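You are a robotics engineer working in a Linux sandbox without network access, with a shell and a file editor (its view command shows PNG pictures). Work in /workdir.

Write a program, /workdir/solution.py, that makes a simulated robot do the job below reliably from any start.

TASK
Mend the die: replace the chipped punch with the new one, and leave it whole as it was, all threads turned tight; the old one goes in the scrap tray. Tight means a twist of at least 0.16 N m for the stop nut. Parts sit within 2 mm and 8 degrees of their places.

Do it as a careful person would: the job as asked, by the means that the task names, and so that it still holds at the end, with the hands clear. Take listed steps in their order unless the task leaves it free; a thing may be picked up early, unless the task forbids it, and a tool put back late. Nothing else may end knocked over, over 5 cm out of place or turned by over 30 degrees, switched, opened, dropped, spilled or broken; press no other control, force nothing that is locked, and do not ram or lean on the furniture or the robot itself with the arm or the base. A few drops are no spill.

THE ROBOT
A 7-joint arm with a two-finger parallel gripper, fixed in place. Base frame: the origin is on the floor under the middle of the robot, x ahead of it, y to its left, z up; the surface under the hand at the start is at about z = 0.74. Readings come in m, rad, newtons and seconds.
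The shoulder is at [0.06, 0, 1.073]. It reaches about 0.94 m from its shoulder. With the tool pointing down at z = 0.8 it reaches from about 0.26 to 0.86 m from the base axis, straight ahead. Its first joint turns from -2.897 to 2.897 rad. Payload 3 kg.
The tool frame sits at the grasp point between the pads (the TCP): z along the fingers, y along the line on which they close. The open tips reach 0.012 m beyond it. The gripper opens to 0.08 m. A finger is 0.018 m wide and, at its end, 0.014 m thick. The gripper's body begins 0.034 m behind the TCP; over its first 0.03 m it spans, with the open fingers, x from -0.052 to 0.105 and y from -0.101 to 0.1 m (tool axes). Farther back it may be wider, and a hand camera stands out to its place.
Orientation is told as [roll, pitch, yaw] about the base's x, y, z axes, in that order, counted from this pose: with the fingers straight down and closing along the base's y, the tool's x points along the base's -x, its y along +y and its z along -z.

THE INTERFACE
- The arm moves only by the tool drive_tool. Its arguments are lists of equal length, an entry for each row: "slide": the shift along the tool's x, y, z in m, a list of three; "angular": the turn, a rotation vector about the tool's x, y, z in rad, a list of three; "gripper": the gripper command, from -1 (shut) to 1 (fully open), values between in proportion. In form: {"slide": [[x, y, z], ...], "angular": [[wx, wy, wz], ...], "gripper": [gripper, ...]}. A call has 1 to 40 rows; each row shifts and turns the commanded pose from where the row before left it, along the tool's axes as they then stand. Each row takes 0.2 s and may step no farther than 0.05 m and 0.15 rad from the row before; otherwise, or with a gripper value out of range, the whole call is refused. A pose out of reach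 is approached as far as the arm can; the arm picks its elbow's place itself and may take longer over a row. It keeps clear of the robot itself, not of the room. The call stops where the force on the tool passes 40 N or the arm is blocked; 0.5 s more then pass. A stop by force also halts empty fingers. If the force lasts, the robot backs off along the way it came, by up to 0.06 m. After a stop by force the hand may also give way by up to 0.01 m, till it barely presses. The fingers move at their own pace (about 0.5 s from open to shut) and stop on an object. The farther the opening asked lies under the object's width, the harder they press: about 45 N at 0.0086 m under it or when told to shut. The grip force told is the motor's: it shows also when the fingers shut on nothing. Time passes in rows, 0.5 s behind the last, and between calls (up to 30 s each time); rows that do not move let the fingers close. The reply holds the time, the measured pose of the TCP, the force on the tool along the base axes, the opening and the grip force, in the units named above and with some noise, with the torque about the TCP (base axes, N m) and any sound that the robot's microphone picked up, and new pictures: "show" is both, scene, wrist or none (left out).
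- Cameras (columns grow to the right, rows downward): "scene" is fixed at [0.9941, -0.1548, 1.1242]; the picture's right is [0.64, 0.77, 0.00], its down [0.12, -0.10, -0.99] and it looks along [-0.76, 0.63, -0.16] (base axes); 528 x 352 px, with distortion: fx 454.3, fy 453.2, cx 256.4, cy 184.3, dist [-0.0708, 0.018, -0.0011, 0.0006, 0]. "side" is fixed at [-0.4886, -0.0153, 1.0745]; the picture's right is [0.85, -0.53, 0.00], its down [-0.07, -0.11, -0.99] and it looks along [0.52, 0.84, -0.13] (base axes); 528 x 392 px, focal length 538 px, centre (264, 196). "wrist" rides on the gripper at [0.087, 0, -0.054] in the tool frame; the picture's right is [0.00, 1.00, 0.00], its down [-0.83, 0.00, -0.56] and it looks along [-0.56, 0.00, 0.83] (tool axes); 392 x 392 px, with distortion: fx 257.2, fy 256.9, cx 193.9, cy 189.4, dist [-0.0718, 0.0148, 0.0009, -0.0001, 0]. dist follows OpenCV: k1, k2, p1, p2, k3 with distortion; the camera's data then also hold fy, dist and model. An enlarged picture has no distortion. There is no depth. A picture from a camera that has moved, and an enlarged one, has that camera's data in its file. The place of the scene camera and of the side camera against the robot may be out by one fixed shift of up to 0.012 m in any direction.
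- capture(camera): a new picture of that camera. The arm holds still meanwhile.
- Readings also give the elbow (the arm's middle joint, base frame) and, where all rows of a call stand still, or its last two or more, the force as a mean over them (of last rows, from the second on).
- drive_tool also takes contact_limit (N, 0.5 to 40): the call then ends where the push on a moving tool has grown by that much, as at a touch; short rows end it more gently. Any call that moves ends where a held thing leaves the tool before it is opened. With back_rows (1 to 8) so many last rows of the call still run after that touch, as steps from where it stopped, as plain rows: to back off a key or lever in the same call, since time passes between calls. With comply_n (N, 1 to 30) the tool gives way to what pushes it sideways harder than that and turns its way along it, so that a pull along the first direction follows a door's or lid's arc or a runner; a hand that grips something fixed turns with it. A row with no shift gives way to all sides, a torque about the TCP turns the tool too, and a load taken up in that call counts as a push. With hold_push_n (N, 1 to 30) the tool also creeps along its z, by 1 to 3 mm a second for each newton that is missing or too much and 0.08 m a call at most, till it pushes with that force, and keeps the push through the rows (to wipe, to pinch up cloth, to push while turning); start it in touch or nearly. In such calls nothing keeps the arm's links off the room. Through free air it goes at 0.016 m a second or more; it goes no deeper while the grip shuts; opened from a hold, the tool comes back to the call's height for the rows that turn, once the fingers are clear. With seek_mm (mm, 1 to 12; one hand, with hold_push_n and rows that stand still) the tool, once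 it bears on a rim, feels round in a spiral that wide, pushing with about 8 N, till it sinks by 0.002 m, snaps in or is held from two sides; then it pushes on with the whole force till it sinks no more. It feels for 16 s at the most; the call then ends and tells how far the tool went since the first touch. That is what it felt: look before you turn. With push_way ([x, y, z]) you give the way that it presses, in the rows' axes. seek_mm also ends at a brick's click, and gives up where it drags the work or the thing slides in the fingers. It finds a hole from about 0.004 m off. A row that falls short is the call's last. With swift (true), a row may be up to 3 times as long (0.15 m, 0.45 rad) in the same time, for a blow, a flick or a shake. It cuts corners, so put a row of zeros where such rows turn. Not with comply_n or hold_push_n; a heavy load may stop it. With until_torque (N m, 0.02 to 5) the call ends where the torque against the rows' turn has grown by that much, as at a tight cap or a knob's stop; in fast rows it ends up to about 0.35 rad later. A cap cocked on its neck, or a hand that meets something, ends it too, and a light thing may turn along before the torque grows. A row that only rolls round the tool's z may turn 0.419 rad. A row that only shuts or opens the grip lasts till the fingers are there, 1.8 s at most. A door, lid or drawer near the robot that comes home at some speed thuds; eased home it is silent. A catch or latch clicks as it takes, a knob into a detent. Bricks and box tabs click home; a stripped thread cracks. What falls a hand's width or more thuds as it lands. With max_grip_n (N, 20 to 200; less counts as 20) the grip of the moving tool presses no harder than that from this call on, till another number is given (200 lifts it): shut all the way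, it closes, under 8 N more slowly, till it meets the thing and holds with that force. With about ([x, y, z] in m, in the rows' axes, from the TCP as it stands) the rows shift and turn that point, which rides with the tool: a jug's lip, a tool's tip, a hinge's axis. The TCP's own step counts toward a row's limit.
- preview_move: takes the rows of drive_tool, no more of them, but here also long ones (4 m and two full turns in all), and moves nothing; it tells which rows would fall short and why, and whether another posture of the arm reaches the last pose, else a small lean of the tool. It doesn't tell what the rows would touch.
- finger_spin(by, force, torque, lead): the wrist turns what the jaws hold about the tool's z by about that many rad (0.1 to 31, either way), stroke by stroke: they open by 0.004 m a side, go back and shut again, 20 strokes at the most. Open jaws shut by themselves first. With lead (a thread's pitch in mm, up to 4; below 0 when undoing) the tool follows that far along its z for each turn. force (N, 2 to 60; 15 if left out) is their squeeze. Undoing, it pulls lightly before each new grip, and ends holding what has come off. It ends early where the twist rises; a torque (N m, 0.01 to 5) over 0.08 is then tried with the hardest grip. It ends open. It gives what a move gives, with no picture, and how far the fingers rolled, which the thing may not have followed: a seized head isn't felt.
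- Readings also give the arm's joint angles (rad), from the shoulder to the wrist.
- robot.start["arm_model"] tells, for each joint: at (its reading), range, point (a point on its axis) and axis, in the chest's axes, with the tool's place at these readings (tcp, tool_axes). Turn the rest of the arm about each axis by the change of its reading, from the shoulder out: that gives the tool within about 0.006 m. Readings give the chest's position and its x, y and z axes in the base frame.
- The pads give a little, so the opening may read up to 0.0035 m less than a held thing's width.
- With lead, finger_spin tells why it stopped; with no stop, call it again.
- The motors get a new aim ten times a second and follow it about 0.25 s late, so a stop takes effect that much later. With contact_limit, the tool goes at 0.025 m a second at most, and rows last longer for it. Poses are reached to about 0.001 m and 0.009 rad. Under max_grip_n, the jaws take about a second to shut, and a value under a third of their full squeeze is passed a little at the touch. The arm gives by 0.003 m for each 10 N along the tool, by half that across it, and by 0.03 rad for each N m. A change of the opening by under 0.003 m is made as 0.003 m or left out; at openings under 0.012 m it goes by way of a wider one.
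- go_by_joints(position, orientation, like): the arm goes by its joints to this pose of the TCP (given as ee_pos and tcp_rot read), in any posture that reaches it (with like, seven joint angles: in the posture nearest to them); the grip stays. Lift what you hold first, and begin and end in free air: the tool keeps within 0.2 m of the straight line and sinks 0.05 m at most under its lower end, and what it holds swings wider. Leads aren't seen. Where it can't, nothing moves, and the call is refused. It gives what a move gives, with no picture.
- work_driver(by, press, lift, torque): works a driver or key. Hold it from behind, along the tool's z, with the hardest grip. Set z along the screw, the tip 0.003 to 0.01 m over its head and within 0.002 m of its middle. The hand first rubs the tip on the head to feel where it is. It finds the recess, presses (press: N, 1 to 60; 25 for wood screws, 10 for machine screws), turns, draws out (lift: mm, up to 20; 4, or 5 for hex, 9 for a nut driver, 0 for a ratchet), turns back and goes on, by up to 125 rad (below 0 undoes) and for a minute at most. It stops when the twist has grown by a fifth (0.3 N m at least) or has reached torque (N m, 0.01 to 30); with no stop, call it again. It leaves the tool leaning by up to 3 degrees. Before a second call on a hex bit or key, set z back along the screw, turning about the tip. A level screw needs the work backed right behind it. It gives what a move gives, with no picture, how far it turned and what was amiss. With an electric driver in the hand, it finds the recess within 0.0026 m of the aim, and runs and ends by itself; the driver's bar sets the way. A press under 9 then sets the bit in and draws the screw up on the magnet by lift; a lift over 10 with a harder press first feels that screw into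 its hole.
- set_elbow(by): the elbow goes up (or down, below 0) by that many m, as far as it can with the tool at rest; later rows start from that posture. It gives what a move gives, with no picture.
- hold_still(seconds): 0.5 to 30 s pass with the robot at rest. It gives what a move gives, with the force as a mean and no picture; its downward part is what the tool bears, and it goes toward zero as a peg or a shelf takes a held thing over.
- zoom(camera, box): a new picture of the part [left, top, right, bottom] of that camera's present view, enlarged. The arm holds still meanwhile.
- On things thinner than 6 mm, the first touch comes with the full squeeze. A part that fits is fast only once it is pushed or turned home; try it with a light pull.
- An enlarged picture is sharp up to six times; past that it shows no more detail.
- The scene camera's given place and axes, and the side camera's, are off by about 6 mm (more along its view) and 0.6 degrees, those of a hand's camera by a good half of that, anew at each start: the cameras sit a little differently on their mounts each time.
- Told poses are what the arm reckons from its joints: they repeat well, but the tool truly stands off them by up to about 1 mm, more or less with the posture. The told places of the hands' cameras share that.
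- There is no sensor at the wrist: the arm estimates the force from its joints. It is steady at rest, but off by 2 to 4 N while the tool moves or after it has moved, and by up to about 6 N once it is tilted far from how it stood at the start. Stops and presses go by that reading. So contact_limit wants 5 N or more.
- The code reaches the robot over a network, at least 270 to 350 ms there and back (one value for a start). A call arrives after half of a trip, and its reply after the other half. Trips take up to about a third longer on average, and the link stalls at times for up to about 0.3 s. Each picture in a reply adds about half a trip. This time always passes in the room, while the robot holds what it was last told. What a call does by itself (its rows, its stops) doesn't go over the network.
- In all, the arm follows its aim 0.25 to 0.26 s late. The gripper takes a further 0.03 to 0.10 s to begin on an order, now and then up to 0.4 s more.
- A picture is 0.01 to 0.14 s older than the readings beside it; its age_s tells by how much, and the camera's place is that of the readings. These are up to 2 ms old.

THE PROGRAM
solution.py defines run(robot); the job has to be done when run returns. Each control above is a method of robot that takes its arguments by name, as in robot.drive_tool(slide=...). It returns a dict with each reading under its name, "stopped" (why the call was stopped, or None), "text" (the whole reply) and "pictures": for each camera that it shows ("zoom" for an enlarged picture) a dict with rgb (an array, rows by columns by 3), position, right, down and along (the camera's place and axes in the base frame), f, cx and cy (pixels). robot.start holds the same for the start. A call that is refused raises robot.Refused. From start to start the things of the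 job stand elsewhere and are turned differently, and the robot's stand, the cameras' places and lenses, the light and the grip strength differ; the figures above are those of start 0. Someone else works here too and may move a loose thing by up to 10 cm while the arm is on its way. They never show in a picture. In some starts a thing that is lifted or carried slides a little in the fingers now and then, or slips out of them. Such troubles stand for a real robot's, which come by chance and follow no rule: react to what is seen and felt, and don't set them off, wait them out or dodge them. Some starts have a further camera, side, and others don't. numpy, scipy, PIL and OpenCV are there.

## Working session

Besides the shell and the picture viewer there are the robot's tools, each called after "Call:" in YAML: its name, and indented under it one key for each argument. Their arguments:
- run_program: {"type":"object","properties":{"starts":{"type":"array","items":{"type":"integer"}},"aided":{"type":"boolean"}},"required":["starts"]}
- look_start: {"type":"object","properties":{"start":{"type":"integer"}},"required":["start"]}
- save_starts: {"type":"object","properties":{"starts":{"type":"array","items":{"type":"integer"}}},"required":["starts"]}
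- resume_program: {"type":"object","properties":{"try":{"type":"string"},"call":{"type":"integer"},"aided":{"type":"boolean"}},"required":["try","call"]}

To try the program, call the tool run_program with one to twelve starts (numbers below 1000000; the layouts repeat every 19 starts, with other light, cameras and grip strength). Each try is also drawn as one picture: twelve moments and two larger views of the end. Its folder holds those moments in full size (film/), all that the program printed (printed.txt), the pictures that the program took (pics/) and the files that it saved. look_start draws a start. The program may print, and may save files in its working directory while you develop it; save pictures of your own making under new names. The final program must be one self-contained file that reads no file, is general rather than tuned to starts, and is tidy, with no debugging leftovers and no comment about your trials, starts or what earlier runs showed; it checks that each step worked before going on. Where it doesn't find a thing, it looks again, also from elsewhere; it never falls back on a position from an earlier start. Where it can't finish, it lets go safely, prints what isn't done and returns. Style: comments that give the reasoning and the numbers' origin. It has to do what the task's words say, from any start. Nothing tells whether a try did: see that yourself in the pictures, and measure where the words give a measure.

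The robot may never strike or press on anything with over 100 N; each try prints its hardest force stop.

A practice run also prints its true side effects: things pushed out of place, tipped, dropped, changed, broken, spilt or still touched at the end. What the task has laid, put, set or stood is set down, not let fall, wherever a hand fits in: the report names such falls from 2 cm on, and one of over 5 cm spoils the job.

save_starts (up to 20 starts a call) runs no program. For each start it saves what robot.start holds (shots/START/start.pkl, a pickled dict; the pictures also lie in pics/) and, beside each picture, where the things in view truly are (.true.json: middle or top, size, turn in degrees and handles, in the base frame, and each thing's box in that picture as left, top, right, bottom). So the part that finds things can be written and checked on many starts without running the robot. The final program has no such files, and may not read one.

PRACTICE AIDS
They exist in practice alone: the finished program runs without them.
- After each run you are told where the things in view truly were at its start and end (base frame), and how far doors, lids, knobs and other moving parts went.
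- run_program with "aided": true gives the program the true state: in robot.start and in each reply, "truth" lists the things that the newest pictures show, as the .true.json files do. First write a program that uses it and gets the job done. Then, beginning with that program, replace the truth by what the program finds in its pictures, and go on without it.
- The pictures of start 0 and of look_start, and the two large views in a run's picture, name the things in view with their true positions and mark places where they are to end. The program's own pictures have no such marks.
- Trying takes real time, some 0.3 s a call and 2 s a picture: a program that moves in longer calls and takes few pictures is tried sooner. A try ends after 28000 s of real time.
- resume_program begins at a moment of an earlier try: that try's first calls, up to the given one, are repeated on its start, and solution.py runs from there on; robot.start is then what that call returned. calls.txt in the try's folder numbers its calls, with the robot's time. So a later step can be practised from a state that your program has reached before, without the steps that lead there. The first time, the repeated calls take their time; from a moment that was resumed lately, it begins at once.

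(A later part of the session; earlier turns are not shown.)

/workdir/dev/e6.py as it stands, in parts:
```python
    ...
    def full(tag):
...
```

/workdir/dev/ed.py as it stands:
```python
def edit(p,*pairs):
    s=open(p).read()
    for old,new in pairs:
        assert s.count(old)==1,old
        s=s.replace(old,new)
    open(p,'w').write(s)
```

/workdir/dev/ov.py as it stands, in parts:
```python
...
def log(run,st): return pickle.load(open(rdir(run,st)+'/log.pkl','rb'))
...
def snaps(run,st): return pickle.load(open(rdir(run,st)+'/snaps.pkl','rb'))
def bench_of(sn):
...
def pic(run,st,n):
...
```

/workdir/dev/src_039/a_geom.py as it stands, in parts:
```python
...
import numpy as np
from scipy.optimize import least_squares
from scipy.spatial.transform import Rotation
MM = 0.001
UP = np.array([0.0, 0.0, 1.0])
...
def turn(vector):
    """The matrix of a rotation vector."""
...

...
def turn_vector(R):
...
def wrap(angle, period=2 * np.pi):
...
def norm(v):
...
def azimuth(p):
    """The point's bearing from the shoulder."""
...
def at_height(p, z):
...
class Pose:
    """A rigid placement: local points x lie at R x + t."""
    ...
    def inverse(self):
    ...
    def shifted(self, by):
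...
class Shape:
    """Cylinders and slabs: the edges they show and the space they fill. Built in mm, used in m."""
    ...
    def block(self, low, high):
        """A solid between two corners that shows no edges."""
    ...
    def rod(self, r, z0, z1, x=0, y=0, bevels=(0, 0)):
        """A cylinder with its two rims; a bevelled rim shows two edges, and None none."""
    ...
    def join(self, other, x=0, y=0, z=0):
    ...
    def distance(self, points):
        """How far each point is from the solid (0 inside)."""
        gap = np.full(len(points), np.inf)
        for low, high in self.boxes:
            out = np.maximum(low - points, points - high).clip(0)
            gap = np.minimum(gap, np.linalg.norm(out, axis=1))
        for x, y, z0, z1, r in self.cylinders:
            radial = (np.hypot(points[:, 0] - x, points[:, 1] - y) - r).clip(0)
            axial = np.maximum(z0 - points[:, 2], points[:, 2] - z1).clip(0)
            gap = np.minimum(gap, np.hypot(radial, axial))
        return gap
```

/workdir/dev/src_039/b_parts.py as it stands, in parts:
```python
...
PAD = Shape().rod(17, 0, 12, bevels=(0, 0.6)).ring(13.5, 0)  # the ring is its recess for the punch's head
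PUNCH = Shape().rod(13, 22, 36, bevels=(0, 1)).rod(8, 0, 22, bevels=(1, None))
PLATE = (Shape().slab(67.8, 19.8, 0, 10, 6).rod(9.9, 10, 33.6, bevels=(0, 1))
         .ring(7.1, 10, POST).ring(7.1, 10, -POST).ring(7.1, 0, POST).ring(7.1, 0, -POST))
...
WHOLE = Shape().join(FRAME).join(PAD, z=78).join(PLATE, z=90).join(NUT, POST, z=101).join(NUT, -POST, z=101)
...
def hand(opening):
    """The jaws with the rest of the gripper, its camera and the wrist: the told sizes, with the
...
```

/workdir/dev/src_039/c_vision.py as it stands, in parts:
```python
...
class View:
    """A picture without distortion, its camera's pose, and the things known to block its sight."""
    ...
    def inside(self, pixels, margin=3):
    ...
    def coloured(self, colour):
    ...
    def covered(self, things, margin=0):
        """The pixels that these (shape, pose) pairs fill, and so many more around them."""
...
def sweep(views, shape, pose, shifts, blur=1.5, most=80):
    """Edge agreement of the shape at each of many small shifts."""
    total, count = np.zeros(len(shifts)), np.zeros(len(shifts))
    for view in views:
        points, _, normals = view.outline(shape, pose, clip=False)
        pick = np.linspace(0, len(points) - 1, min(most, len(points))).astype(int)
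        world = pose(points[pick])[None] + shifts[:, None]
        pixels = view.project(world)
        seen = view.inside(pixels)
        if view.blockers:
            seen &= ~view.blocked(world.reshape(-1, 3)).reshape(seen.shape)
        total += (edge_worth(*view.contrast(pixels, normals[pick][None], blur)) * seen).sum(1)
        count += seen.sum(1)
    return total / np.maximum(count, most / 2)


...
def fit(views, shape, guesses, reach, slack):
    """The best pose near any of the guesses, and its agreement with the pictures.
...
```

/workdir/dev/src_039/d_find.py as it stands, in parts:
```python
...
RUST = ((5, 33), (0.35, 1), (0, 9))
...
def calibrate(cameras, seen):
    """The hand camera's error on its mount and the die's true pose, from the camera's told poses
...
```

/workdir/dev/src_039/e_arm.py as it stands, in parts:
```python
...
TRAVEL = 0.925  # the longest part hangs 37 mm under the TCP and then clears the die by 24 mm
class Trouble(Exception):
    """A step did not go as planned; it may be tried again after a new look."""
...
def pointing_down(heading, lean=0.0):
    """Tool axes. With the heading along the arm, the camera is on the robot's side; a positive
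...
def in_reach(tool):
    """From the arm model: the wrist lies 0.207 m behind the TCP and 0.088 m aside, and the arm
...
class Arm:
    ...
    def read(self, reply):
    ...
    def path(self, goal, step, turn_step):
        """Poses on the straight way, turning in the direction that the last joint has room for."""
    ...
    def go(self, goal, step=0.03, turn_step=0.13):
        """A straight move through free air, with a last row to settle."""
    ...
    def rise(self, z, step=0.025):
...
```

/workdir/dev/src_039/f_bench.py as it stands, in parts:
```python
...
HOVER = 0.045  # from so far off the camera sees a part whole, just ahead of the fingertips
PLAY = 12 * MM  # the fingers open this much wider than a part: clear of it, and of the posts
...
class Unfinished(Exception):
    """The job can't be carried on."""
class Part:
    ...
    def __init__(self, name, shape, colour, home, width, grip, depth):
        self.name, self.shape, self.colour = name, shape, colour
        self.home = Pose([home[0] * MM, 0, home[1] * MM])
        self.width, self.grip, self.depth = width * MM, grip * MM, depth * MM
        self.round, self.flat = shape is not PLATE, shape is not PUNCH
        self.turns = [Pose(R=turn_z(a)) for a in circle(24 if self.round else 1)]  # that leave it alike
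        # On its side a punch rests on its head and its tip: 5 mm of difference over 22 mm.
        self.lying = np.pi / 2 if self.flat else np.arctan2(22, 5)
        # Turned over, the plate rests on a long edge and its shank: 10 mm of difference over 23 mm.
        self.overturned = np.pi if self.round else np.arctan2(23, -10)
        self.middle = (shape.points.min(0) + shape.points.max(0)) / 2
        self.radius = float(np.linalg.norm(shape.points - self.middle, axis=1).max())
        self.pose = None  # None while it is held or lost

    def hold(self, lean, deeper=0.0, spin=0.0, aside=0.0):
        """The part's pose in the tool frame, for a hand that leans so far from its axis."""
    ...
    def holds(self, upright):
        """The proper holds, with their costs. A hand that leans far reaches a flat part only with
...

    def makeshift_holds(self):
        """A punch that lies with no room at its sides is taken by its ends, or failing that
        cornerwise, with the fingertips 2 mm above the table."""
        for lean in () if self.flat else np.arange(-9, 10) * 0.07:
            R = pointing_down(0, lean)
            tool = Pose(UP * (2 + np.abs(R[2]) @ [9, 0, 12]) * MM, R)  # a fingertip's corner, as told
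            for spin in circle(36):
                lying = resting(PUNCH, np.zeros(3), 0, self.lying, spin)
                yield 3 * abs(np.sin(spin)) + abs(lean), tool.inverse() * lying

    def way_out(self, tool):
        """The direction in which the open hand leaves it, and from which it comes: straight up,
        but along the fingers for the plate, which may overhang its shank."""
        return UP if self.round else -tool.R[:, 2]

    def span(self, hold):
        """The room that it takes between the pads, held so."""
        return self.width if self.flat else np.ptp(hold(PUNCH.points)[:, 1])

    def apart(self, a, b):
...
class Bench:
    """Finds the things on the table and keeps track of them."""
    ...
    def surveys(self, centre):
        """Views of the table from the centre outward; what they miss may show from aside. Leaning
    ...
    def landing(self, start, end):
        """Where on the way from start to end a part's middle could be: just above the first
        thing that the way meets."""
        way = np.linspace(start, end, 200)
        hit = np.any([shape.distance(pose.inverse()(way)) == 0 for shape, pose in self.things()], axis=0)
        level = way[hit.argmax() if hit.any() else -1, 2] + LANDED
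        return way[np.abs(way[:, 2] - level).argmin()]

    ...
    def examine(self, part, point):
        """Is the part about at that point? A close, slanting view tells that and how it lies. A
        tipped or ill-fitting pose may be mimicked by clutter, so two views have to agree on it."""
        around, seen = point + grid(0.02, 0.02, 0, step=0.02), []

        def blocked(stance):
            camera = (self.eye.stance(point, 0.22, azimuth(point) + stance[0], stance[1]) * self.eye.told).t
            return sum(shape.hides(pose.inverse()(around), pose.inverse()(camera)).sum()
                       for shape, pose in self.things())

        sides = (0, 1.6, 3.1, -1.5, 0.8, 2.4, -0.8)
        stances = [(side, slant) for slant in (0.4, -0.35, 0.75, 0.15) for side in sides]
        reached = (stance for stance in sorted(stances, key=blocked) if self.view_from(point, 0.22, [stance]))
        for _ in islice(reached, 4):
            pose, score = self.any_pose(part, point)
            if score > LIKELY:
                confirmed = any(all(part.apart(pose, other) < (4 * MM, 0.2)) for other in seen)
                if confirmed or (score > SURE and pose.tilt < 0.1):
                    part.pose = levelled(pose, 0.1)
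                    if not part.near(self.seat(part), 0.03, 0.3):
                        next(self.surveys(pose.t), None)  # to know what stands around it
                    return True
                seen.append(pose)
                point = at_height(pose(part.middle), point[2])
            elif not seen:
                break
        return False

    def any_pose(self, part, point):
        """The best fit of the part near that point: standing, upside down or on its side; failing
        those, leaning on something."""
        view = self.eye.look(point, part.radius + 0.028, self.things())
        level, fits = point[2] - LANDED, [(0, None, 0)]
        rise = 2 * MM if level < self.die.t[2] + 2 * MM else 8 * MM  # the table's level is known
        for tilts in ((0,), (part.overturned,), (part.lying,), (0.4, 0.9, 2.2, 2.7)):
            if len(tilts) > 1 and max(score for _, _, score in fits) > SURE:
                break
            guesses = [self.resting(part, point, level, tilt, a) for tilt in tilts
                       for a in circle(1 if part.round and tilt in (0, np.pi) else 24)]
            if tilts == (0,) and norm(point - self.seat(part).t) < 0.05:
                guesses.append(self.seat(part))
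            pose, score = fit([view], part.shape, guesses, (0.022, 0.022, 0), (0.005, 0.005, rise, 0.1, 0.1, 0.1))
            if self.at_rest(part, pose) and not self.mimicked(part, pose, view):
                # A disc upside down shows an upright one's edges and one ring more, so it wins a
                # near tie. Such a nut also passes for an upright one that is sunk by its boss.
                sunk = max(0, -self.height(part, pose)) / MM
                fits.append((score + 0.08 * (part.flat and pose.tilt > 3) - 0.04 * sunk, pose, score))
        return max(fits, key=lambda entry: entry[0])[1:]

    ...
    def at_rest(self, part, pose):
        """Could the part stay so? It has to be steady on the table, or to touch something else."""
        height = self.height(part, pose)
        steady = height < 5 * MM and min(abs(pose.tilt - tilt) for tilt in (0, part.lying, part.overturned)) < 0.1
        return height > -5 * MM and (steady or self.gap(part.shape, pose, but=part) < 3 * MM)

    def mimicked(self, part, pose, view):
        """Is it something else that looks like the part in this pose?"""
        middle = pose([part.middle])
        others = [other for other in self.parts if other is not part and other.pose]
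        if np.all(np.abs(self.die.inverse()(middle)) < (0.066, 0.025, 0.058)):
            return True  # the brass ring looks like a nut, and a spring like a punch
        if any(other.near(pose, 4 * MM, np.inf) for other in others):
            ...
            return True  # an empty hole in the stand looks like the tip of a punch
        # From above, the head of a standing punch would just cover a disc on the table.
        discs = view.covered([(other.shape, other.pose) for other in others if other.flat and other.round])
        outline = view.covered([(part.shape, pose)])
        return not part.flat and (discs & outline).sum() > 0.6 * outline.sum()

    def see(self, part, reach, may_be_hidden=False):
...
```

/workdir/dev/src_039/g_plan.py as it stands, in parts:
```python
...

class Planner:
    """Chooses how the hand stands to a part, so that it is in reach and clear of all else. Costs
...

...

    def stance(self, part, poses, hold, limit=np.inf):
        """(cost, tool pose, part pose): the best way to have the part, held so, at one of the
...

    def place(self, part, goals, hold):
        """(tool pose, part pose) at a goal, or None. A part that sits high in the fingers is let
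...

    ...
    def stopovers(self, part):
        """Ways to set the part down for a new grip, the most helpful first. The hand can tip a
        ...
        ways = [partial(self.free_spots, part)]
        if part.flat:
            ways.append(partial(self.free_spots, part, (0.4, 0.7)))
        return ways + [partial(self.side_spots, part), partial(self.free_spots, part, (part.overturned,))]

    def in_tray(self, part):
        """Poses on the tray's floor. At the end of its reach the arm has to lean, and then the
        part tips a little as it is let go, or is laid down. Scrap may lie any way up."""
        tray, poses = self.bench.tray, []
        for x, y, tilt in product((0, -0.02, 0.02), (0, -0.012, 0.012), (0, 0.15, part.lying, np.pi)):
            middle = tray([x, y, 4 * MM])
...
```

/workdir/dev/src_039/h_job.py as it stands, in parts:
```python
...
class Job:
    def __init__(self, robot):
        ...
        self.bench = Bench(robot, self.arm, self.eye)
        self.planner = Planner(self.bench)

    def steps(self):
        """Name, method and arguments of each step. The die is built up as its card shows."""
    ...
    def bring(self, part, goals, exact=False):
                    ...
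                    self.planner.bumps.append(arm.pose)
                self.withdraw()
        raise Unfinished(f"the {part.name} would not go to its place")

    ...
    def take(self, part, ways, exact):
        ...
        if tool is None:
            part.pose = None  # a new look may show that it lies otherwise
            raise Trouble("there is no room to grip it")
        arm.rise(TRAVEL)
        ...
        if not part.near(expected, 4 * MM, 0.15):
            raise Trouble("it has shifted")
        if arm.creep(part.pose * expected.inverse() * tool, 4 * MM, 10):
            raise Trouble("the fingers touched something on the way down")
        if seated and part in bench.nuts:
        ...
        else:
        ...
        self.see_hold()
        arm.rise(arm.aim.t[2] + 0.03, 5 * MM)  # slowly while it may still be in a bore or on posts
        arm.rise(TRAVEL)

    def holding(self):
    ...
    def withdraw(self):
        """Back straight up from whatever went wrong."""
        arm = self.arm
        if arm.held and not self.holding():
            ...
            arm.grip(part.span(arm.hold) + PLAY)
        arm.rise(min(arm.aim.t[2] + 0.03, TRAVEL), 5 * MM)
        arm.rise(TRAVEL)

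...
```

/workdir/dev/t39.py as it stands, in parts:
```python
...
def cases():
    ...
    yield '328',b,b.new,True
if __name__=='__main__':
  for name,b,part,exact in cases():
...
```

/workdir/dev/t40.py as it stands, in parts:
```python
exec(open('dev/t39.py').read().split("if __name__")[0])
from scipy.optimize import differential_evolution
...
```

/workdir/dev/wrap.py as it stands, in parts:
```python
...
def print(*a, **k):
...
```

View /workdir/pics/a.png

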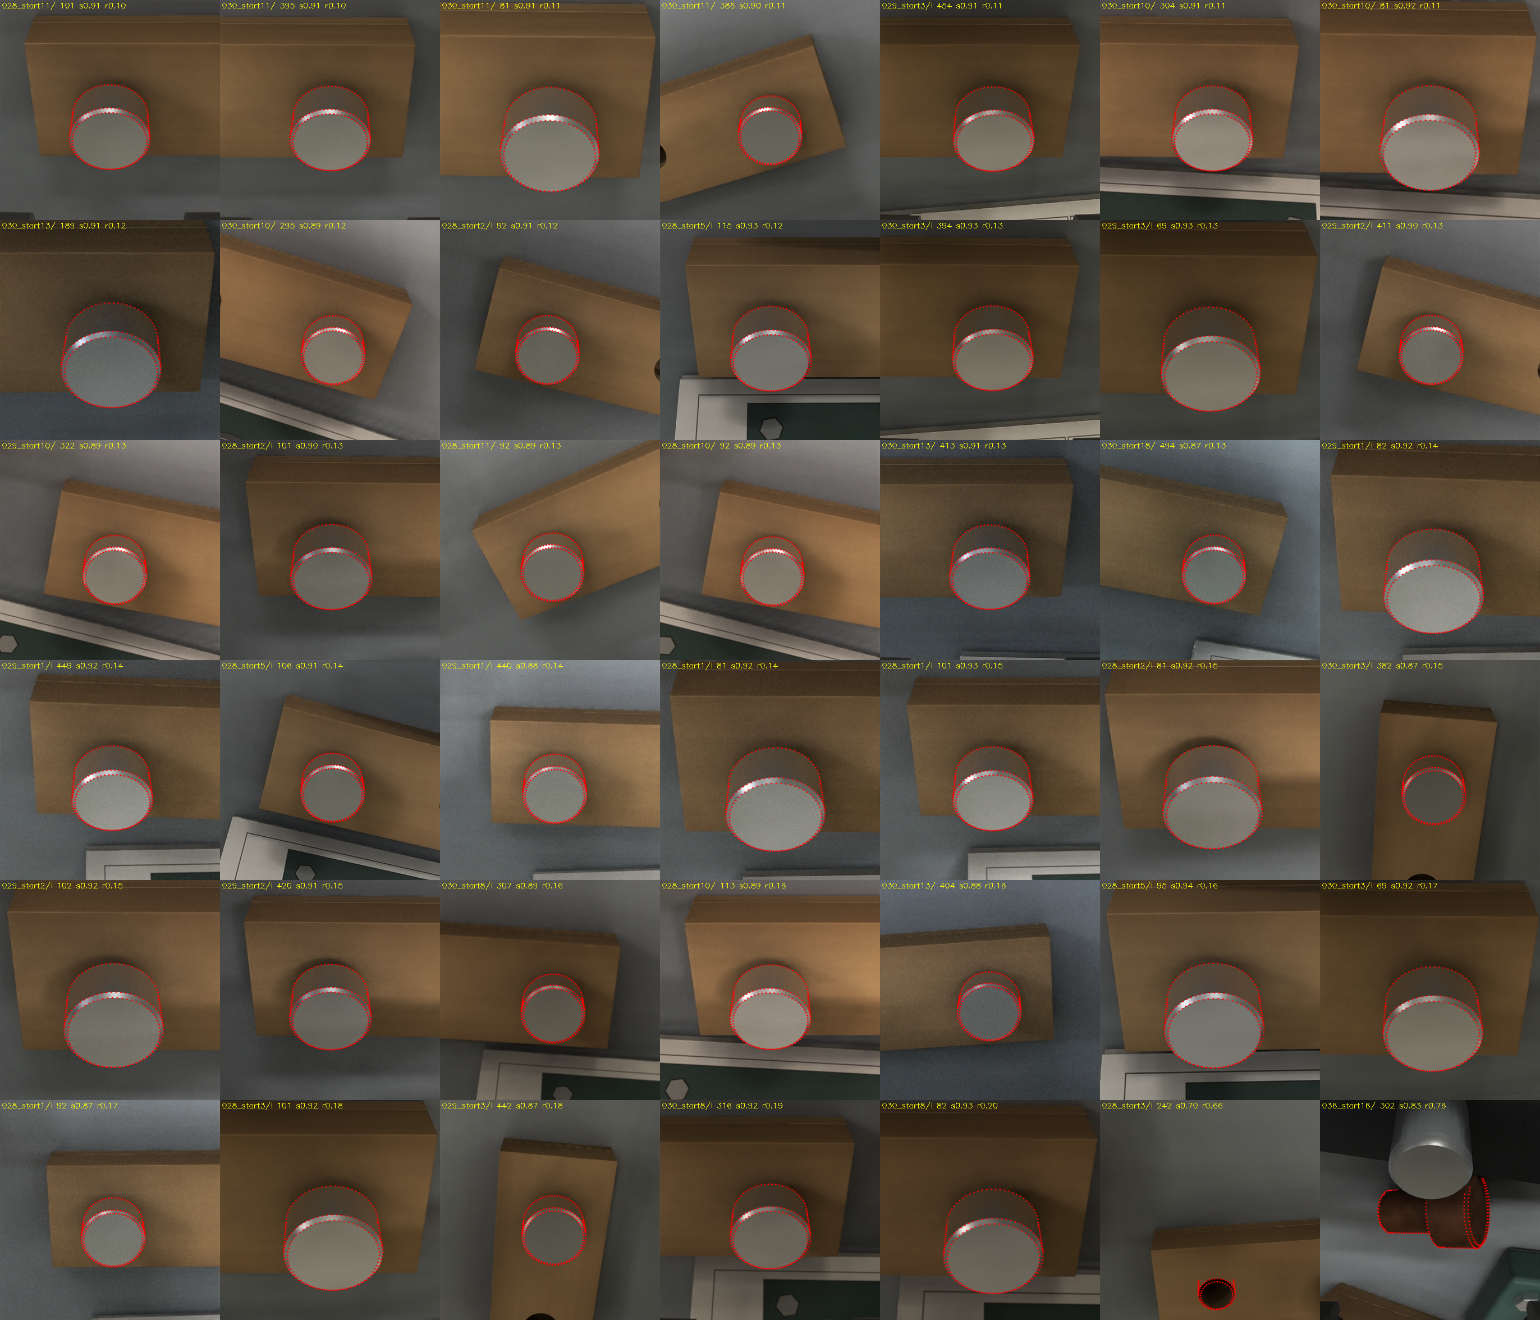

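```bash
cd /workdir && python - <<'E'
import sys; sys.path.insert(0,'dev')
from ed import edit
edit('src/a_geom.py',
('''        """How far each point is from the solid (0 inside)."""
        gap = np.full(len(points), np.inf)
        for low, high in self.boxes:
            out = np.maximum(low - points, points - high).clip(0)
            gap = np.minimum(gap, np.linalg.norm(out, axis=1))
        for x, y, z0, z1, r in self.cylinders:
            radial = (np.hypot(points[:, 0] - x, points[:, 1] - y) - r).clip(0)
            axial = np.maximum(z0 - points[:, 2], points[:, 2] - z1).clip(0)
            gap = np.minimum(gap, np.hypot(radial, axial))
        return gap
''','''        """How far each point is from the solid; negative inside."""
        p = np.ascontiguousarray(points.T)
        beyond = [np.maximum(low[:, None] - p, p - high[:, None]) for low, high in self.boxes]
        beyond += [np.array([np.hypot(p[0] - x, p[1] - y) - r, np.maximum(z0 - p[2], p[2] - z1)])
                   for x, y, z0, z1, r in self.cylinders]
        return np.min([np.sqrt((np.maximum(d, 0) ** 2).sum(0)) + np.minimum(d.max(0), 0) for d in beyond], axis=0)
'''))
edit('src/b_parts.py',
('''PUNCH = Shape().rod(13, 22, 36, bevels=(0, 1)).rod(8, 0, 22, bevels=(1, None))
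''','''HEAD = Shape().rod(13, 22, 36, bevels=(0, 1))
PUNCH = Shape().join(HEAD).rod(8, 0, 22, bevels=(1, None))
'''))
s=open('src/f_bench.py').read()
a=s.index('    def makeshift_holds(self):'); b=s.index('    def way_out(self')
s=s[:a]+'''    def pinch(self, axes, offset):
        """The pose of a tool with these axes whose pads meet the part at that offset from their
        middle, and how far the line between the two contacts slants from the closing direction."""
        points = self.pose(self.shape.points) @ axes
        # The pads give, so each bears on all that is within 2 mm of its first touch.
        a, b = (points[y > y.max() - 2 * MM].mean(0) for y in (points[:, 1], -points[:, 1]))
        return Pose(axes @ ((a + b) / 2 - offset), axes), norm((a - b)[::2]) / (a - b)[1]

'''+s[b:]
open('src/f_bench.py','w').write(s)
edit('src/f_bench.py',
('''        # On its side a punch rests on its head and its tip: 5 mm of difference over 22 mm.
''','''        # On its side a punch mostly rests on head and tip: 5 mm of difference over 22 mm.
'''),
('''        return self.width if self.flat else np.ptp(hold(PUNCH.points)[:, 1])
''','''        return np.ptp(hold(self.shape.points)[:, 1]) if self.round else self.width
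'''),
('''(way)) == 0 for''','''(way)) < 0 for'''),
('''        for tilts in ((0,), (part.overturned,), (part.lying,), (0.4, 0.9, 2.2, 2.7)):
            if len(tilts) > 1 and''','''        for tilts in ((0,), (part.overturned,), {part.lying, np.pi / 2}, (0.4, 0.9, 2.2, 2.7)):
            if len(tilts) > 2 and'''),
('''        """Could the part stay so? It has to be steady on the table, or to touch something else."""
        height = self.height(part, pose)
        steady = height < 5 * MM and min(abs(pose.tilt - tilt) for tilt in (0, part.lying, part.overturned)) < 0.1
''','''        """Could the part stay so? It has to be steady on the table, or to touch something else.
        A punch balances just within its head, so it can also lie level on that alone."""
        height, tilts = self.height(part, pose), np.array([0, part.lying, np.pi / 2, part.overturned])
        steady = height < 5 * MM and np.abs(pose.tilt - tilts).min() < 0.11
'''),
('''        # From above, the head of a standing punch would just cover a disc on the table.
        discs = view.covered([(other.shape, other.pose) for other in others if other.flat and other.round])
        outline = view.covered([(part.shape, pose)])
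        return not part.flat and (discs & outline).sum() > 0.6 * outline.sum()
''','''        if part.flat:
            return False
        # A punch's head would just cover another round part, seen from above. The two punches
        # differ in colour: the chipped one is rusty all over, the new one mirrors a little brown.
        head = view.covered([(HEAD, pose)])
        rounds = view.covered([(other.shape, other.pose) for other in others if other.round])
        taken, rusty = ((head & mask).sum() / max(head.sum(), 1) for mask in (rounds, view.coloured(RUST)))
        return taken > 0.6 or (rusty < 0.4 if part is self.old else rusty > 0.6)
'''))
edit('src/a_geom.py',('from scipy.optimize import least_squares','from scipy.optimize import differential_evolution, least_squares'))
s=open('src/g_plan.py').read()
a=s.index('    def stance(self'); b=s.index('    def place(self')
s=s[:a]+'''    def strain(self, tool):
        """The cost of a tool pose in itself. The hand leans by 66 degrees at most, with its two
        fingers about level, and avoids the poses that it has had trouble in."""
        if not (tool.R[2, 2] < -0.4 and abs(tool.R[2, 1]) < 0.3
                and in_reach(tool) and in_reach(Pose(at_height(tool.t, TRAVEL), tool.R))):
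            return 2 * BLOCKED
        return 5 * abs(tool.R[2, 1]) + sum(max(0, 1 - norm(turn_vector(tool.R @ bump.R.T)))
                                           for bump in self.bumps if norm((tool.t - bump.t)[:2]) < 0.05)

    def crowding(self, part, tool, hold):
        """The cost of how near the open hand comes to things, there and on its way in and out.
        The arm truly stands up to 1 mm off its told pose, so it needs 1.2 mm of room."""
        bench, shape = self.bench, hand(round((part.span(hold) + PLAY) / MM))
        gap = min(tool(shape.points)[:, 2].min() - bench.die.t[2], shape.distance(hold(part.shape.points)).min())
        cost = max(0, 1 - gap / (2 * MM))
        for distance in (0, 0.015, 0.03, 0.05, 0.08):
            if gap > 1.2 * MM:
                around = bench.gap(shape, tool.shifted(distance * part.way_out(tool)), but=part)
                gap = min(gap, around)
                cost += 0.4 * max(0, 1 - around / (6 * MM))
        return cost if gap > 1.2 * MM else BLOCKED + 1.2 - gap / MM

    def stance(self, part, poses, hold, limit=BLOCKED):
        """(cost, tool pose, part pose): the best way to have the part, held so, at one of the
        poses, which come with their own costs. None if there is none under the limit."""
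        usual = self.bench.die.heading + np.pi / 2  # closing along the die, the camera toward the robot
        options, best = [], None
        for (cost, pose), turned in product(poses, part.turns):
            tool = pose * turned * hold.inverse()
            options.append((cost + self.strain(tool) + 0.3 * abs(wrap(tool.heading - usual)), tool, pose * turned))
        for cost, tool, pose in sorted(options, key=lambda option: option[0]):
            if cost >= limit:
                break
            cost += self.crowding(part, tool, hold)
            if cost < limit:
                best, limit = (cost, tool, pose), cost
        return best

    def grasp(self, part, goals, holds):
        """The tool pose for the best of the holds that also serves to put the part at a goal."""
        best, limit = None, BLOCKED
        for cost, hold in holds:
            start = cost < limit and self.stance(part, [(cost, part.pose)], hold, limit)
            end = start and self.stance(part, goals, hold, limit - start[0])
            if end:
                best, limit = start[1], start[0] + end[0]
        return best

    def makeshift(self, part):
        """The tool pose for any pinch that gets a hemmed-in part out, or None: by its ends or
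        cornerwise, with the hand askew, and as near as 2 mm to the edges of the pads."""

        def pinch(x):
            side, lean, roll, aside, depth = x
            axes = pointing_down(azimuth(part.pose.t) + side, lean) @ turn([roll, 0, 0])
            return part.pinch(axes, np.array([7 * aside, 0, 10 * depth]) * MM)

        def cost(x):
            tool, slant = pinch(x)
            if self.strain(tool) > BLOCKED:
                return self.strain(tool)
            weakness = 5 * slant + x[3] ** 2 + 2 * x[4] ** 2
            return weakness + self.strain(tool) + self.crowding(part, tool, tool.inverse() * part.pose)

        # The gaps are narrow and far apart, so each quarter turn of the wrist is searched by itself.
        results = [differential_evolution(cost, [(side, side + 1.6), (-1, 1), (-0.3, 0.3), (-1, 1), (0, 1)],
                                          maxiter=40, tol=0, polish=False, seed=0) for side in (-1.6, 0, 1.6)]
        best = min(results, key=lambda result: result.fun)
        return pinch(best.x)[0] if best.fun < BLOCKED else None

    def pick(self, part, ways, upright):
        """The tool pose for a grip that serves the first of the ways that it can, or None. Seats
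        in the die want an upright hand: that goes for so many of the first ways."""
        for i, way in enumerate(ways):
            tool = self.grasp(part, way(), part.holds(i < upright))
            if tool:
                return tool
        return self.makeshift(part) if part.round and upright < len(ways) else None

'''+s[b:]
s=s.replace('''class Planner:''','''BLOCKED = 100  # the cost from which on a choice is ruled out


class Planner:''')
open('src/g_plan.py','w').write(s)
E
sed -n 1,12p src/g_plan.py; python -c "import scipy;print(scipy.__version__)"
cat > dev/t42.py <<'E'
exec(open('dev/t39.py').read().split("if __name__")[0])
def more():
    yield from cases()
    b=bench_of(snaps('038',6)[-1]); f=max([f for e in log('038',6)[-3:] if e['tag']=='any_pose' for f in e['fits']],key=lambda f:f[3]); b.new.pose=Pose(f[1],f[2])
    yield '6',b,b.new,True
if __name__=='__main__':
  for name,b,part,exact in more():
    P=Planner(b); t=time.time(); tool=P.makeshift(part); print(name,b.die.inverse()(part.pose(part.middle))*1000,round(time.time()-t),flush=True)
    if tool:
        h=tool.inverse()*part.pose; sh=hand(round((part.span(h)+PLAY)/MM))
        print('  axis',(b.die.R.T@tool.R[:,2]).round(2),'close',(b.die.R.T@tool.R[:,1]).round(2),'mid in tool',h(part.middle)*1000,'part axis',h.R[:,2].round(2),'span',part.span(h),'gap',b.gap(sh,tool,part),'crowd',P.crowding(part,tool,h))
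        print('  ways',[bool(P.place(part,w(),h)) for w in P.stopovers(part)],round(time.time()-t))
E
timeout 570 python dev/t42.py
```

```text
# ---------------------------------------------------------------- choosing grips

BLOCKED = 100  # the cost from which on a choice is ruled out


class Planner:
    """Chooses how the hand stands to a part, so that it is in reach and clear of all else. Costs
    rank the choices, with a radian of lean as their unit."""

    def __init__(self, bench):
1.16.1
330 [85.  -3.5 23.2] 27
328 [-28.4043  80.0609  13.0628] 7
6 [32.1414 75.0397 12.8571] 7
```

```bash
cd /workdir && cat > dev/t43.py <<'E'
exec(open('dev/t42.py').read().rsplit("if __name__",1)[0])
_de=differential_evolution
def differential_evolution(f,bounds,**k):
    k.update(OPT); bounds[-1]=(0,DEP); r=_de(f,bounds,**k); print('    ',round(r.fun,2),r.x.round(2),r.nfev,flush=True); return r
for name,b,part,exact in list(more())[int(sys.argv[1]):int(sys.argv[2])]:
  for OPT,DEP in (({},1),({},1.1),(dict(maxiter=100),1.1)):
    print(name,OPT,DEP); Planner(b).makeshift(part)
E
(timeout 550 python dev/t43.py 0 1 > /tmp/o0 2>&1 & timeout 550 python dev/t43.py 1 3 > /tmp/o1 2>&1; wait); cat /tmp/o0 /tmp/o1
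```

```text
330 {} 1
     100.03 [-0.73 -0.55 -0.    0.05  0.03] 3075
     100.11 [ 1.24 -0.54  0.   -0.22  0.01] 3075
     100.06 [ 1.95  0.99  0.   -0.09  0.09] 3075
330 {} 1.1
     100.12 [-0.81 -0.55  0.    0.18  0.04] 3075
     100.31 [ 1.23 -0.56  0.02  0.25  0.08] 3075
     100.16 [ 1.75  0.98  0.01 -0.02  0.14] 3075
330 {'maxiter': 100} 1.1
     100.03 [-0.4  -0.54 -0.   -0.03  0.01] 7575
     100.07 [ 0.5  -0.55 -0.01 -0.01  0.05] 7575
     100.02 [ 2.38  0.98  0.   -0.03  0.05] 7575
328 {} 1
     100.1 [-0.49 -0.14 -0.    0.12  0.12] 3075
     100.27 [ 0.59 -0.51  0.    0.12  0.29] 3075
     100.19 [ 2.26  0.22 -0.01 -0.03  0.2 ] 3075
328 {} 1.1
     100.24 [-0.48 -0.17  0.02 -0.02  0.21] 3075
     100.09 [ 0.63 -0.08  0.   -0.12  0.08] 3075
     100.17 [ 2.15  0.27 -0.   -0.07  0.21] 3075
328 {'maxiter': 100} 1.1
     100.05 [-0.49 -0.13  0.    0.07  0.11] 7575
     100.01 [ 0.63 -0.06 -0.    0.03  0.06] 7575
     100.07 [ 2.15  0.19 -0.   -0.03  0.17] 7575
6 {} 1
     100.31 [-0.93 -0.24  0.03 -0.03  0.05] 3075
     100.16 [ 0.2  -0.07 -0.    0.13  0.22] 3075
     100.13 [ 2.18  0.83  0.03 -0.03  0.09] 3075
6 {} 1.1
     100.06 [-0.97 -0.43  0.   -0.    0.02] 3075
     100.26 [ 0.19 -0.18  0.01  0.14  0.29] 3075
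     100.11 [ 2.21  0.91 -0.01 -0.03  0.05] 3075
6 {'maxiter': 100} 1.1
     100.03 [-0.98 -0.44 -0.    0.03  0.01] 7575
     100.11 [ 0.2  -0.05 -0.    0.01  0.21] 7575
     100.03 [ 2.18  0.82 -0.   -0.03  0.02] 7575
```

```bash
cd /workdir && python - <<'E'
import sys; sys.path.insert(0,'dev')
from ed import edit
edit('src/g_plan.py',
('''        cost = max(0, 1 - gap / (2 * MM))
        for distance in (0, 0.015, 0.03, 0.05, 0.08):
            if gap > 1.2 * MM:
                around = bench.gap(shape, tool.shifted(distance * part.way_out(tool)), but=part)
                gap = min(gap, around)
                cost += 0.4 * max(0, 1 - around / (6 * MM))
        return cost if gap > 1.2 * MM else BLOCKED + 1.2 - gap / MM
''','''        cost, distances = max(0, 1 - gap / (2 * MM)), [0, 0.015, 0.03, 0.05, 0.08]
        while distances and gap > 1.2 * MM:
            gap = bench.gap(shape, tool.shifted(distances.pop(0) * part.way_out(tool)), but=part)
            cost += 0.4 * max(0, 1 - gap / (6 * MM))
        # The sooner and the deeper it meets something, the worse: that leads a search to free room.
        return cost if gap > 1.2 * MM else BLOCKED * (2 + len(distances) - gap / 0.02)
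'''),
('''            return 2 * BLOCKED
''','''            return 10 * BLOCKED
'''),
('''            if self.strain(tool) > BLOCKED:
                return self.strain(tool)
''',''))
E
(timeout 570 python dev/t43.py 0 1 > /tmp/o0 2>&1 & timeout 570 python dev/t43.py 1 3 > /tmp/o1 2>&1; wait); cat /tmp/o0 /tmp/o1
```

```text
330 {} 1
     424.91 [-1.22  0.64 -0.03 -0.98  1.  ] 3075
     601.3 [ 0.25 -0.38 -0.2  -0.46  0.96] 3075
     616.67 [3.13 0.41 0.29 1.   0.94] 3075
330 {} 1.1
     418.91 [-1.2   0.65 -0.04 -0.98  1.1 ] 3075
     600.04 [ 0.3  -0.37 -0.25 -0.46  1.01] 3075
     612.13 [ 2.41 -0.41  0.15 -0.42  1.07] 3075
330 {'maxiter': 100} 1.1
     418.08 [-1.23  0.68 -0.03 -1.    1.1 ] 7575
     598.78 [ 0.29 -0.39 -0.26 -0.38  0.97] 7575
     610.6 [ 2.4  -0.41  0.15 -0.41  1.1 ] 7575
328 {} 1
     616.45 [-0.58 -0.38 -0.01 -0.15  0.4 ] 3075
     623.63 [ 0.73 -0.12  0.   -0.85  1.  ] 3075
     3.41 [ 3.16  0.16  0.   -0.47  0.25] 3075
328 {} 1.1
     600.47 [-0.72  0.05 -0.19 -0.97  1.1 ] 3075
     620.89 [ 0.73 -0.13  0.01 -0.72  1.09] 3075
     3.41 [ 3.16  0.16 -0.   -0.5   0.22] 3075
328 {'maxiter': 100} 1.1
     4.65 [-0.7   0.06 -0.2  -0.55  1.1 ] 7575
     620.26 [ 0.73 -0.12  0.01 -0.76  1.1 ] 7575
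     3.35 [ 3.16  0.15  0.   -0.43  0.22] 7575
6 {} 1
     502.5 [-0.14 -0.24  0.1  -1.    0.98] 3075
     619.27 [ 0.   -0.15  0.08 -0.95  1.  ] 3075
     640.42 [ 2.8   0.55 -0.1  -0.79  0.57] 3075
6 {} 1.1
     500.05 [-0.17 -0.25  0.09 -0.99  1.09] 3075
     614.46 [ 0.05  0.    0.19 -0.97  1.06] 3075
     639.87 [ 2.71  0.53 -0.04 -0.52  0.64] 3075
6 {'maxiter': 100} 1.1
     5.97 [-0.16 -0.25  0.09 -1.    1.08] 7575
     612.12 [ 0.05 -0.    0.19 -1.    1.1 ] 7575
     639.62 [ 2.72  0.53 -0.05 -0.47  0.58] 7575
```

```bash
cd /workdir && python - <<'E'
import sys; sys.path.insert(0,'dev')
from ed import edit
edit('src/g_plan.py',
('''        cost, distances = max(0, 1 - gap / (2 * MM)), [0, 0.015, 0.03, 0.05, 0.08]
        while distances and gap > 1.2 * MM:
            gap = bench.gap(shape, tool.shifted(distances.pop(0) * part.way_out(tool)), but=part)
''','''        cost, out = max(0, 1 - gap / (2 * MM)), HOVER * part.way_out(tool)
        shifts = [0 * out, out / 3, 2 * out / 3, out, out + 0.035 * UP]
        while shifts and gap > 1.2 * MM:
            gap = bench.gap(shape, tool.shifted(shifts.pop(0)), but=part)
'''),
('len(distances)','len(shifts)'),
('''and as near as 2 mm to the edges of the pads."""''','''and with no more than a corner of the pads."""'''),
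('''[7 * aside, 0, 10 * depth]) * MM)''','''[7 * aside, 0, 11 * depth]) * MM)  # they end at 9 and 12'''),
('maxiter=40','maxiter=90'),
('''        for i, way in enumerate(ways):
''','''        part.hemmed_in = False
        for i, way in enumerate(ways):
'''),
('''        return self.makeshift(part) if part.round and upright < len(ways) else None
''','''        part.hemmed_in = part.round and upright < len(ways)
        return self.makeshift(part) if part.hemmed_in else None
'''))
edit('src/f_bench.py',
('''        self.pose = None  # None while it is held or lost
''','''        self.pose = None  # None while it is held or lost
        self.hemmed_in = False  # was there no room for a proper grip?
'''),
('''        but along the fingers for the plate, which may overhang its shank."""
        return UP if self.round else''','''        but along the fingers in a tight spot, and for the plate, which may overhang its shank."""
        return UP if self.round and not self.hemmed_in else'''))
edit('src/h_job.py',
('''        self.planner = Planner(self.bench)
''','''        self.planner = Planner(self.bench)
        self.entrance = None  # the tool pose from which the hand went into a tight spot
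'''),
('''            raise Trouble("it has shifted")
''','''            raise Trouble("it has shifted")
        self.entrance = arm.aim if part.hemmed_in else None
'''),
('''        arm.rise(arm.aim.t[2] + 0.03, 5 * MM)  # slowly while it may still be in a bore or on posts
        arm.rise(TRAVEL)
''','''        self.withdraw()
'''),
('''        """Back straight up from whatever went wrong."""
''','''        """Back away and up, slowly while the load may still be in a bore or on the posts."""
'''),
('''        arm.rise(min(arm.aim.t[2] + 0.03, TRAVEL), 5 * MM)
''','''        if self.entrance:
            arm.go(self.entrance, 5 * MM)
            self.entrance = None
        arm.rise(min(arm.aim.t[2] + 0.03, TRAVEL), 5 * MM)
'''))
E
sed -i 's/P=Planner(b); t=time.time(); tool=P.makeshift/part.hemmed_in=True; P=Planner(b); t=time.time(); tool=P.makeshift/' dev/t42.py; timeout 570 python dev/t42.py; ls dev/*.py | xargs grep -l "snaps" | tr '\n' ' '; cat dev/drop4.py
```

```text
330 [85.  -3.5 23.2] 106
  axis [-0.38 -0.21 -0.9 ] close [-0.51  0.86  0.02] mid in tool [-4.0995  0.0269  7.9382] part axis [-0.43 -0.02  0.9 ] span 0.028068914679720367 gap 0.0012022114366267884 crowd 0.6157931375757613
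  ways [False, False, False, True] 109
328 [-28.4043  80.0609  13.0628] 67
  axis [-0.09  0.13 -0.99] close [ 0.83  0.56 -0.  ] mid in tool [-5.0111 -2.0686  1.7294] part axis [-0.8   0.58 -0.14] span 0.03679883770964956 gap 0.001204778499590834 crowd 0.6301219328062995
  ways [False, True, False] 68
6 [32.1414 75.0397 12.8571] 75
  axis [ 0.07  0.21 -0.97] close [-1.   -0.01 -0.08] mid in tool [-8.6642  1.7199  7.6372] part axis [-0.69 -0.72 -0.03] span 0.039125707078025096 gap 0.0012006590074833375 crowd 0.5739018051158333
  ways [False, True, False] 76
dev/ov.py dev/t13.py dev/t14.py dev/t16.py dev/t17.py dev/t18.py dev/t19.py dev/t20.py dev/t22.py dev/t23.py dev/t24.py dev/t25.py dev/t26.py dev/t28.py dev/t31.py dev/t42.py dev/t9.py dev/wrap.py 
# ---- practice only: let each part go once on each of its ways, somewhere on the way
_go = Arm.go
_PLAN = {}
def _dropping(self, goal, step=0.03, turn_step=0.13):
    job = STATE['job']; part = self.held; key = _SNAPS[-1]['name'] if _SNAPS else None
    who = [fr.name for fr in _tb.extract_stack()[-3:-1]]
    if part and not key.startswith('no') and goal.t[2] > TRAVEL - MM and step > 0.02:
        rng = np.random.default_rng(int(job.robot.start['pictures']['wrist']['rgb'].sum()) + len(_SNAPS))
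        when = _PLAN.setdefault(key, [['take', 'rise'], ['put', 'travel']][int(rng.integers(2))])
        if who == when:
            _PLAN[key] = None
            poses = self.path(goal, step, turn_step) + [goal] * 2
            k = int(rng.integers(0, len(poses) - 2)); rows = self.rows(poses[:k + 3])
            self.opening = part.span(self.hold) + PLAY
            rows['gripper'][k:] = self.rows(poses[:k + 3])['gripper'][k:]
            self.read(self.robot.drive_tool(**rows))
            raise Trouble(f'DROP {when[1]} {np.round(job.bench.die.inverse()(self.pose.t) / MM)}')
    _go(self, goal, step, turn_step)
Arm.go = _dropping
_search = Bench.search
def _told(self, part, *a, **k):
    _search(self, part, *a, **k)
    print(f'  found {np.round(self.die.inverse()(part.pose(part.middle)) / MM)} tilt {np.degrees(part.pose.tilt):.0f}')
Bench.search = _told
def _head(job):
    part = job.bench.new
    job.bring(part, lambda: job.planner.side_spots(part))
    job.bring(part, lambda: job.planner.free_spots(part, (np.pi, np.pi - 0.4)))
    job.withdraw()
    job.bench.search(part, part.pose.t, True)
_steps2 = Job.steps
def _with(self):
    s = _steps2(self)
    return s[:1] + [('no head', _head, (self,)), ('no stand', self.park, (self.bench.new,))] * HEAD + s[1:] * (not HEAD)
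Job.steps = _with
HEAD = 0
def _overturn(job):
    part, pl = job.bench.plate, job.planner
    put = job.put
    class Done(Exception): pass
    def once(*a):
        try: put(*a)
        except Trouble:
            if job.arm.held: raise
        raise Done
    job.put = once
    for tilts in ((np.pi / 2, np.pi / 2 - 0.12), (part.overturned,)):
        try: job.bring(part, lambda: pl.free_spots(part, tilts))
        except Done: pass
        at = job.arm.pose.t; job.withdraw(); job.bench.search(part, at, True)
    del job.put
    print('OVERTURNED'); part.pose = None
    job.park(part)
def _unseat(job):
    b = job.bench
    job.park(b.pad); job.withdraw(); job.planner.shunned.append(b.pad.pose.t); b.pad.pose = b.seat(b.pad); print('PAD UNSEATED')
def _with2(self):
    s = _steps2(self)
    def extra(name, f):
        def g(): _snap(self, name); f(self)
        return [(name, g, ())]
    return s[:4] + extra('no overturn', _overturn) + s[4:8] + extra('no unseat', _unseat) + s[8:]
Job.steps = _with2
_PLAN.update({'take off the backing pad': None, 'fit the backing pad': None})
_PLAN.update({k: None for k in ('take off the left nut', 'take off the right nut', 'take off the shank plate', 'put the chipped punch in the scrap tray', 'screw the left nut tight', 'screw the right nut tight')})
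```

```bash
cd /workdir && python - <<'E'
import sys; sys.path.insert(0,'dev')
from ed import edit
edit('src/g_plan.py',
('return 10 * BLOCKED','return np.inf'),
('self.strain(tool) + self.crowding(part, tool, tool.inverse()','self.strain(tool) + 5 * self.crowding(part, tool, tool.inverse()'))
edit('src/h_job.py',
('''        self.entrance = None  # the tool''','''        self.dead_ends = []  # a part for each time that no grip was found for it
        self.entrance = None  # the tool'''),
('''            part.pose = None  # a new look may show that it lies otherwise
''','''            self.dead_ends.append(part)
            if self.dead_ends.count(part) > 3:
                raise Unfinished(f"there is no room to grip the {part.name}")
            part.pose = None  # a new look may show that it lies otherwise
'''))
E
sed -n 118,130p runs/039_start330/calls.txt; sed -n 186,195p runs/039_start328/calls.txt; ls runs/039_start330/pics/*zoom.png | head -9 | tr '\n' ' '
cat > dev/mkresume.py <<'E'
exec(open('dev/t39.py').read().split("if __name__")[0])
out={}
for name,b,part,exact in cases():
    ns=[int(p.split('/')[-1][:3]) for p in sorted(glob.glob(f'runs/039_start{name}/pics/0[0-4]?_zoom.png'))][2:7]
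    cams,seen=[],[]
    for n in ns:
        v=View(pic('039',name,n)); pose,s=fit([v],WHOLE,[b.die],(0.014,0.014,0.01),[0.01]*3+[0.03]*3); print(name,n,round(s,2))
        if s>0.6: cams.append(v.camera); seen.append(pose)
    m,die=calibrate(cams,seen); print(die.t,die.heading,m.t)
    P=lambda p:p and (p.t.tolist(),p.R.tolist())
    dz=(die.t[2]-b.die.t[2])*UP; sh=die*b.die.inverse()
    for p in b.parts: p.pose=sh*p.pose
    part.pose=None
    out[name]=dict(die=P(die),mount=P(m),tray=P(b.tray.shifted(dz)),stand=P(b.stand.shifted(dz)),parts=[P(p.pose) for p in b.parts],card=([x.tolist() for x in b.card[0].boxes[0]],P(b.card[1])),step={'330':2,'328':6}[name])
open('dev/resume.py','w').write('_R = '+repr(out)+'''
_search = Bench.search
def _told(self, part, *a, **k):
    _search(self, part, *a, **k)
    print(f'  found {np.round(self.die.inverse()(part.pose(part.middle)) / MM)} tilt {np.degrees(part.pose.tilt):.0f}')
Bench.search = _told
_init2 = Job.__init__
def _resume(self, robot):
    robot.start = robot.drive_tool(slide=[[0, 0, 0]], angular=[[0, 0, 0]], gripper=[0], show='wrist')
    _init2(self, robot)
    sn = min(_R.values(), key=lambda s: norm(np.array(s['die'][0]) - self.arm.pose.t - [0, 0.11, 0])); b = self.bench; P = lambda v: v and Pose(*v)
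    b.die, b.tray, b.stand, self.eye.mount = P(sn['die']), P(sn['tray']), P(sn['stand']), P(sn['mount'])
    b.card = (Shape().block(np.array(sn['card'][0][0]) / MM, np.array(sn['card'][0][1]) / MM), P(sn['card'][1]))
    for p, v in zip(b.parts, sn['parts']): p.pose = P(v)
    self.first = sn['step']; self.withdraw(); next(b.surveys(b.die.t))
Job.__init__ = _resume
_steps2 = Job.steps
Job.steps = lambda self: _steps2(self)[self.first:self.first + 1]
''')
E
python dev/mkresume.py && ./mk.sh dev dev/resume.py
```

```text
118 668.0 s drive_tool
119 669.5 s drive_tool
120 669.8 s zoom
121 681.2 s preview_move
122 682.7 s drive_tool
123 683.0 s preview_move
124 687.0 s drive_tool
125 687.4 s zoom
126 717.8 s preview_move
127 718.1 s preview_move
128 720.0 s drive_tool
129 721.6 s drive_tool
130 721.9 s zoom
186 724.7 s preview_move
187 726.2 s drive_tool
188 726.5 s preview_move
189 730.0 s drive_tool
190 731.6 s drive_tool
191 732.0 s zoom
192 762.4 s preview_move
193 763.9 s drive_tool
194 764.2 s preview_move
195 767.7 s drive_tool
runs/039_start330/pics/004_zoom.png runs/039_start330/pics/005_zoom.png runs/039_start330/pics/011_zoom.png runs/039_start330/pics/017_zoom.png runs/039_start330/pics/023_zoom.png runs/039_start330/pics/028_zoom.png runs/039_start330/pics/033_zoom.png runs/039_start330/pics/037_zoom.png runs/039_start330/pics/044_zoom.png 330 11 0.85
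330 17 0.82
330 23 0.86
330 28 0.86
330 33 0.85
[0.7588 0.2101 0.739 ] -1.5652090325229726 [-0.0008  0.0002 -0.004 ]
328 11 0.85
328 17 0.83
328 23 0.85
328 28 0.86
328 33 0.82
[0.6592 0.4101 0.74  ] -1.5690917618252802 [ 0.0019  0.001  -0.0007]
1760 solution.py
```

Call:
resume_program:
  try: "039_start330"
  call: 124

```text
start 330: the program ran to its end; ended at 1352 s after 211 calls; force stops 0; side effects: none; picture: runs/040_start330/film.png
truly, at the start (base frame, m): die ring middle [0.759, 0.21, 0.769], turned -90.0 degrees; die spring middle [0.759, 0.262, 0.778], turned -90.0 degrees; die spring middle [0.759, 0.158, 0.778], turned -90.0 degrees; punch plate middle [0.76, 0.21, 0.803], turned -90.0 degrees; punch middle [0.86, 0.252, 0.758], turned 110.0 degrees; backing pad middle [0.76, 0.21, 0.824], turned -90.0 degrees; shank plate middle [0.76, 0.21, 0.847], turned -90.0 degrees; stop nut middle [0.76, 0.262, 0.847], turned -90.0 degrees; stop nut middle [0.76, 0.158, 0.847], turned -90.0 degrees; chipped punch middle [0.76, 0.21, 0.804], turned -90.0 degrees; die scrap top [0.735, 0.039, 0.744], turned -39.0 degrees
truly, at the end (base frame, m): die ring middle [0.759, 0.21, 0.769], turned -90.0 degrees; die spring middle [0.759, 0.262, 0.778], turned -90.0 degrees; die spring middle [0.759, 0.158, 0.778], turned -90.0 degrees; punch plate middle [0.759, 0.21, 0.803], turned -90.0 degrees; punch middle [0.86, 0.252, 0.758], turned 110.0 degrees; backing pad middle [0.759, 0.21, 0.824], turned -90.0 degrees; shank plate middle [0.759, 0.21, 0.847], turned -90.0 degrees; stop nut middle [0.648, 0.208, 0.747], turned -111.0 degrees; stop nut middle [0.649, 0.28, 0.747], turned 86.0 degrees; chipped punch middle [0.759,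 0.21, 0.804], turned -90.0 degrees; die scrap top [0.735, 0.039, 0.744], turned -39.0 degrees; scrap tray middle [0.735, 0.039, 0.755], turned -39.0 degrees; die leaflet middle [1.011, 0.177, 0.873], turned -90.0 degrees; punch stand middle [0.86, 0.02, 0.751], turned -90.0 degrees
  found [85. -4. 26.] tilt 179
right nut: there is no room to grip it
  found [-140. -111.    5.] tilt 178
right nut: it is not where it should be
  found [ -74. -114.   15.] tilt 90
right nut: it is not where it should be
  found [ -79. -112.    7.] tilt 0
right nut: stopped in row 8: the held thing left the tool; the commanded pose is now the m
  found [ -80. -113.    7.] tilt 0
The die is mended.
```

Call:
resume_program:
  try: "039_start328"
  call: 189

```text
start 328: the program ran to its end; ended at 1119 s after 122 calls; force stops 0; side effects: none; picture: runs/041_start328/film.png
truly, at the start (base frame, m): die ring middle [0.659, 0.41, 0.769], turned -90.0 degrees; die spring middle [0.659, 0.462, 0.778], turned -90.0 degrees; die spring middle [0.659, 0.358, 0.778], turned -90.0 degrees; punch plate middle [0.66, 0.41, 0.803], turned -90.0 degrees; punch middle [0.711, 0.365, 0.758], turned -63.0 degrees; backing pad middle [0.66, 0.41, 0.824], turned -90.0 degrees; shank plate middle [0.66, 0.41, 0.847], turned -90.0 degrees; stop nut middle [0.659, 0.462, 0.847], turned -90.0 degrees; stop nut middle [0.659, 0.358, 0.847], turned -90.0 degrees; chipped punch middle [0.66, 0.41, 0.804], turned -90.0 degrees
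truly, at the end (base frame, m): die ring middle [0.659, 0.41, 0.769], turned -90.0 degrees; die spring middle [0.66, 0.462, 0.778], turned -90.0 degrees; die spring middle [0.66, 0.358, 0.778], turned -90.0 degrees; punch plate middle [0.66, 0.41, 0.803], turned -90.0 degrees; punch middle [0.66, 0.41, 0.804], turned 136.0 degrees; backing pad middle [0.549, 0.55, 0.746], turned -120.0 degrees; shank plate middle [0.49, 0.27, 0.757], turned -90.0 degrees; stop nut middle [0.55, 0.41, 0.747], turned 95.0 degrees; stop nut middle [0.549, 0.479, 0.747], turned 95.0 degrees; chipped punch middle [0.641, 0.241, 0.762], turned -113.0 degrees; die scrap top [0.641, 0.242, 0.744], turned -14.0 degrees; die leaflet middle [0.897, 0.36, 0.873], turned -90.0 degrees; scrap tray middle [0.641, 0.242, 0.755], turned -14.0 degrees; punch stand middle [0.76, 0.22, 0.751], turned -90.0 degrees
  found [-26.  80.  14.] tilt 89
new punch: it is not in the fingers
  found [-34.  74.  12.] tilt 76
The die is mended.
```

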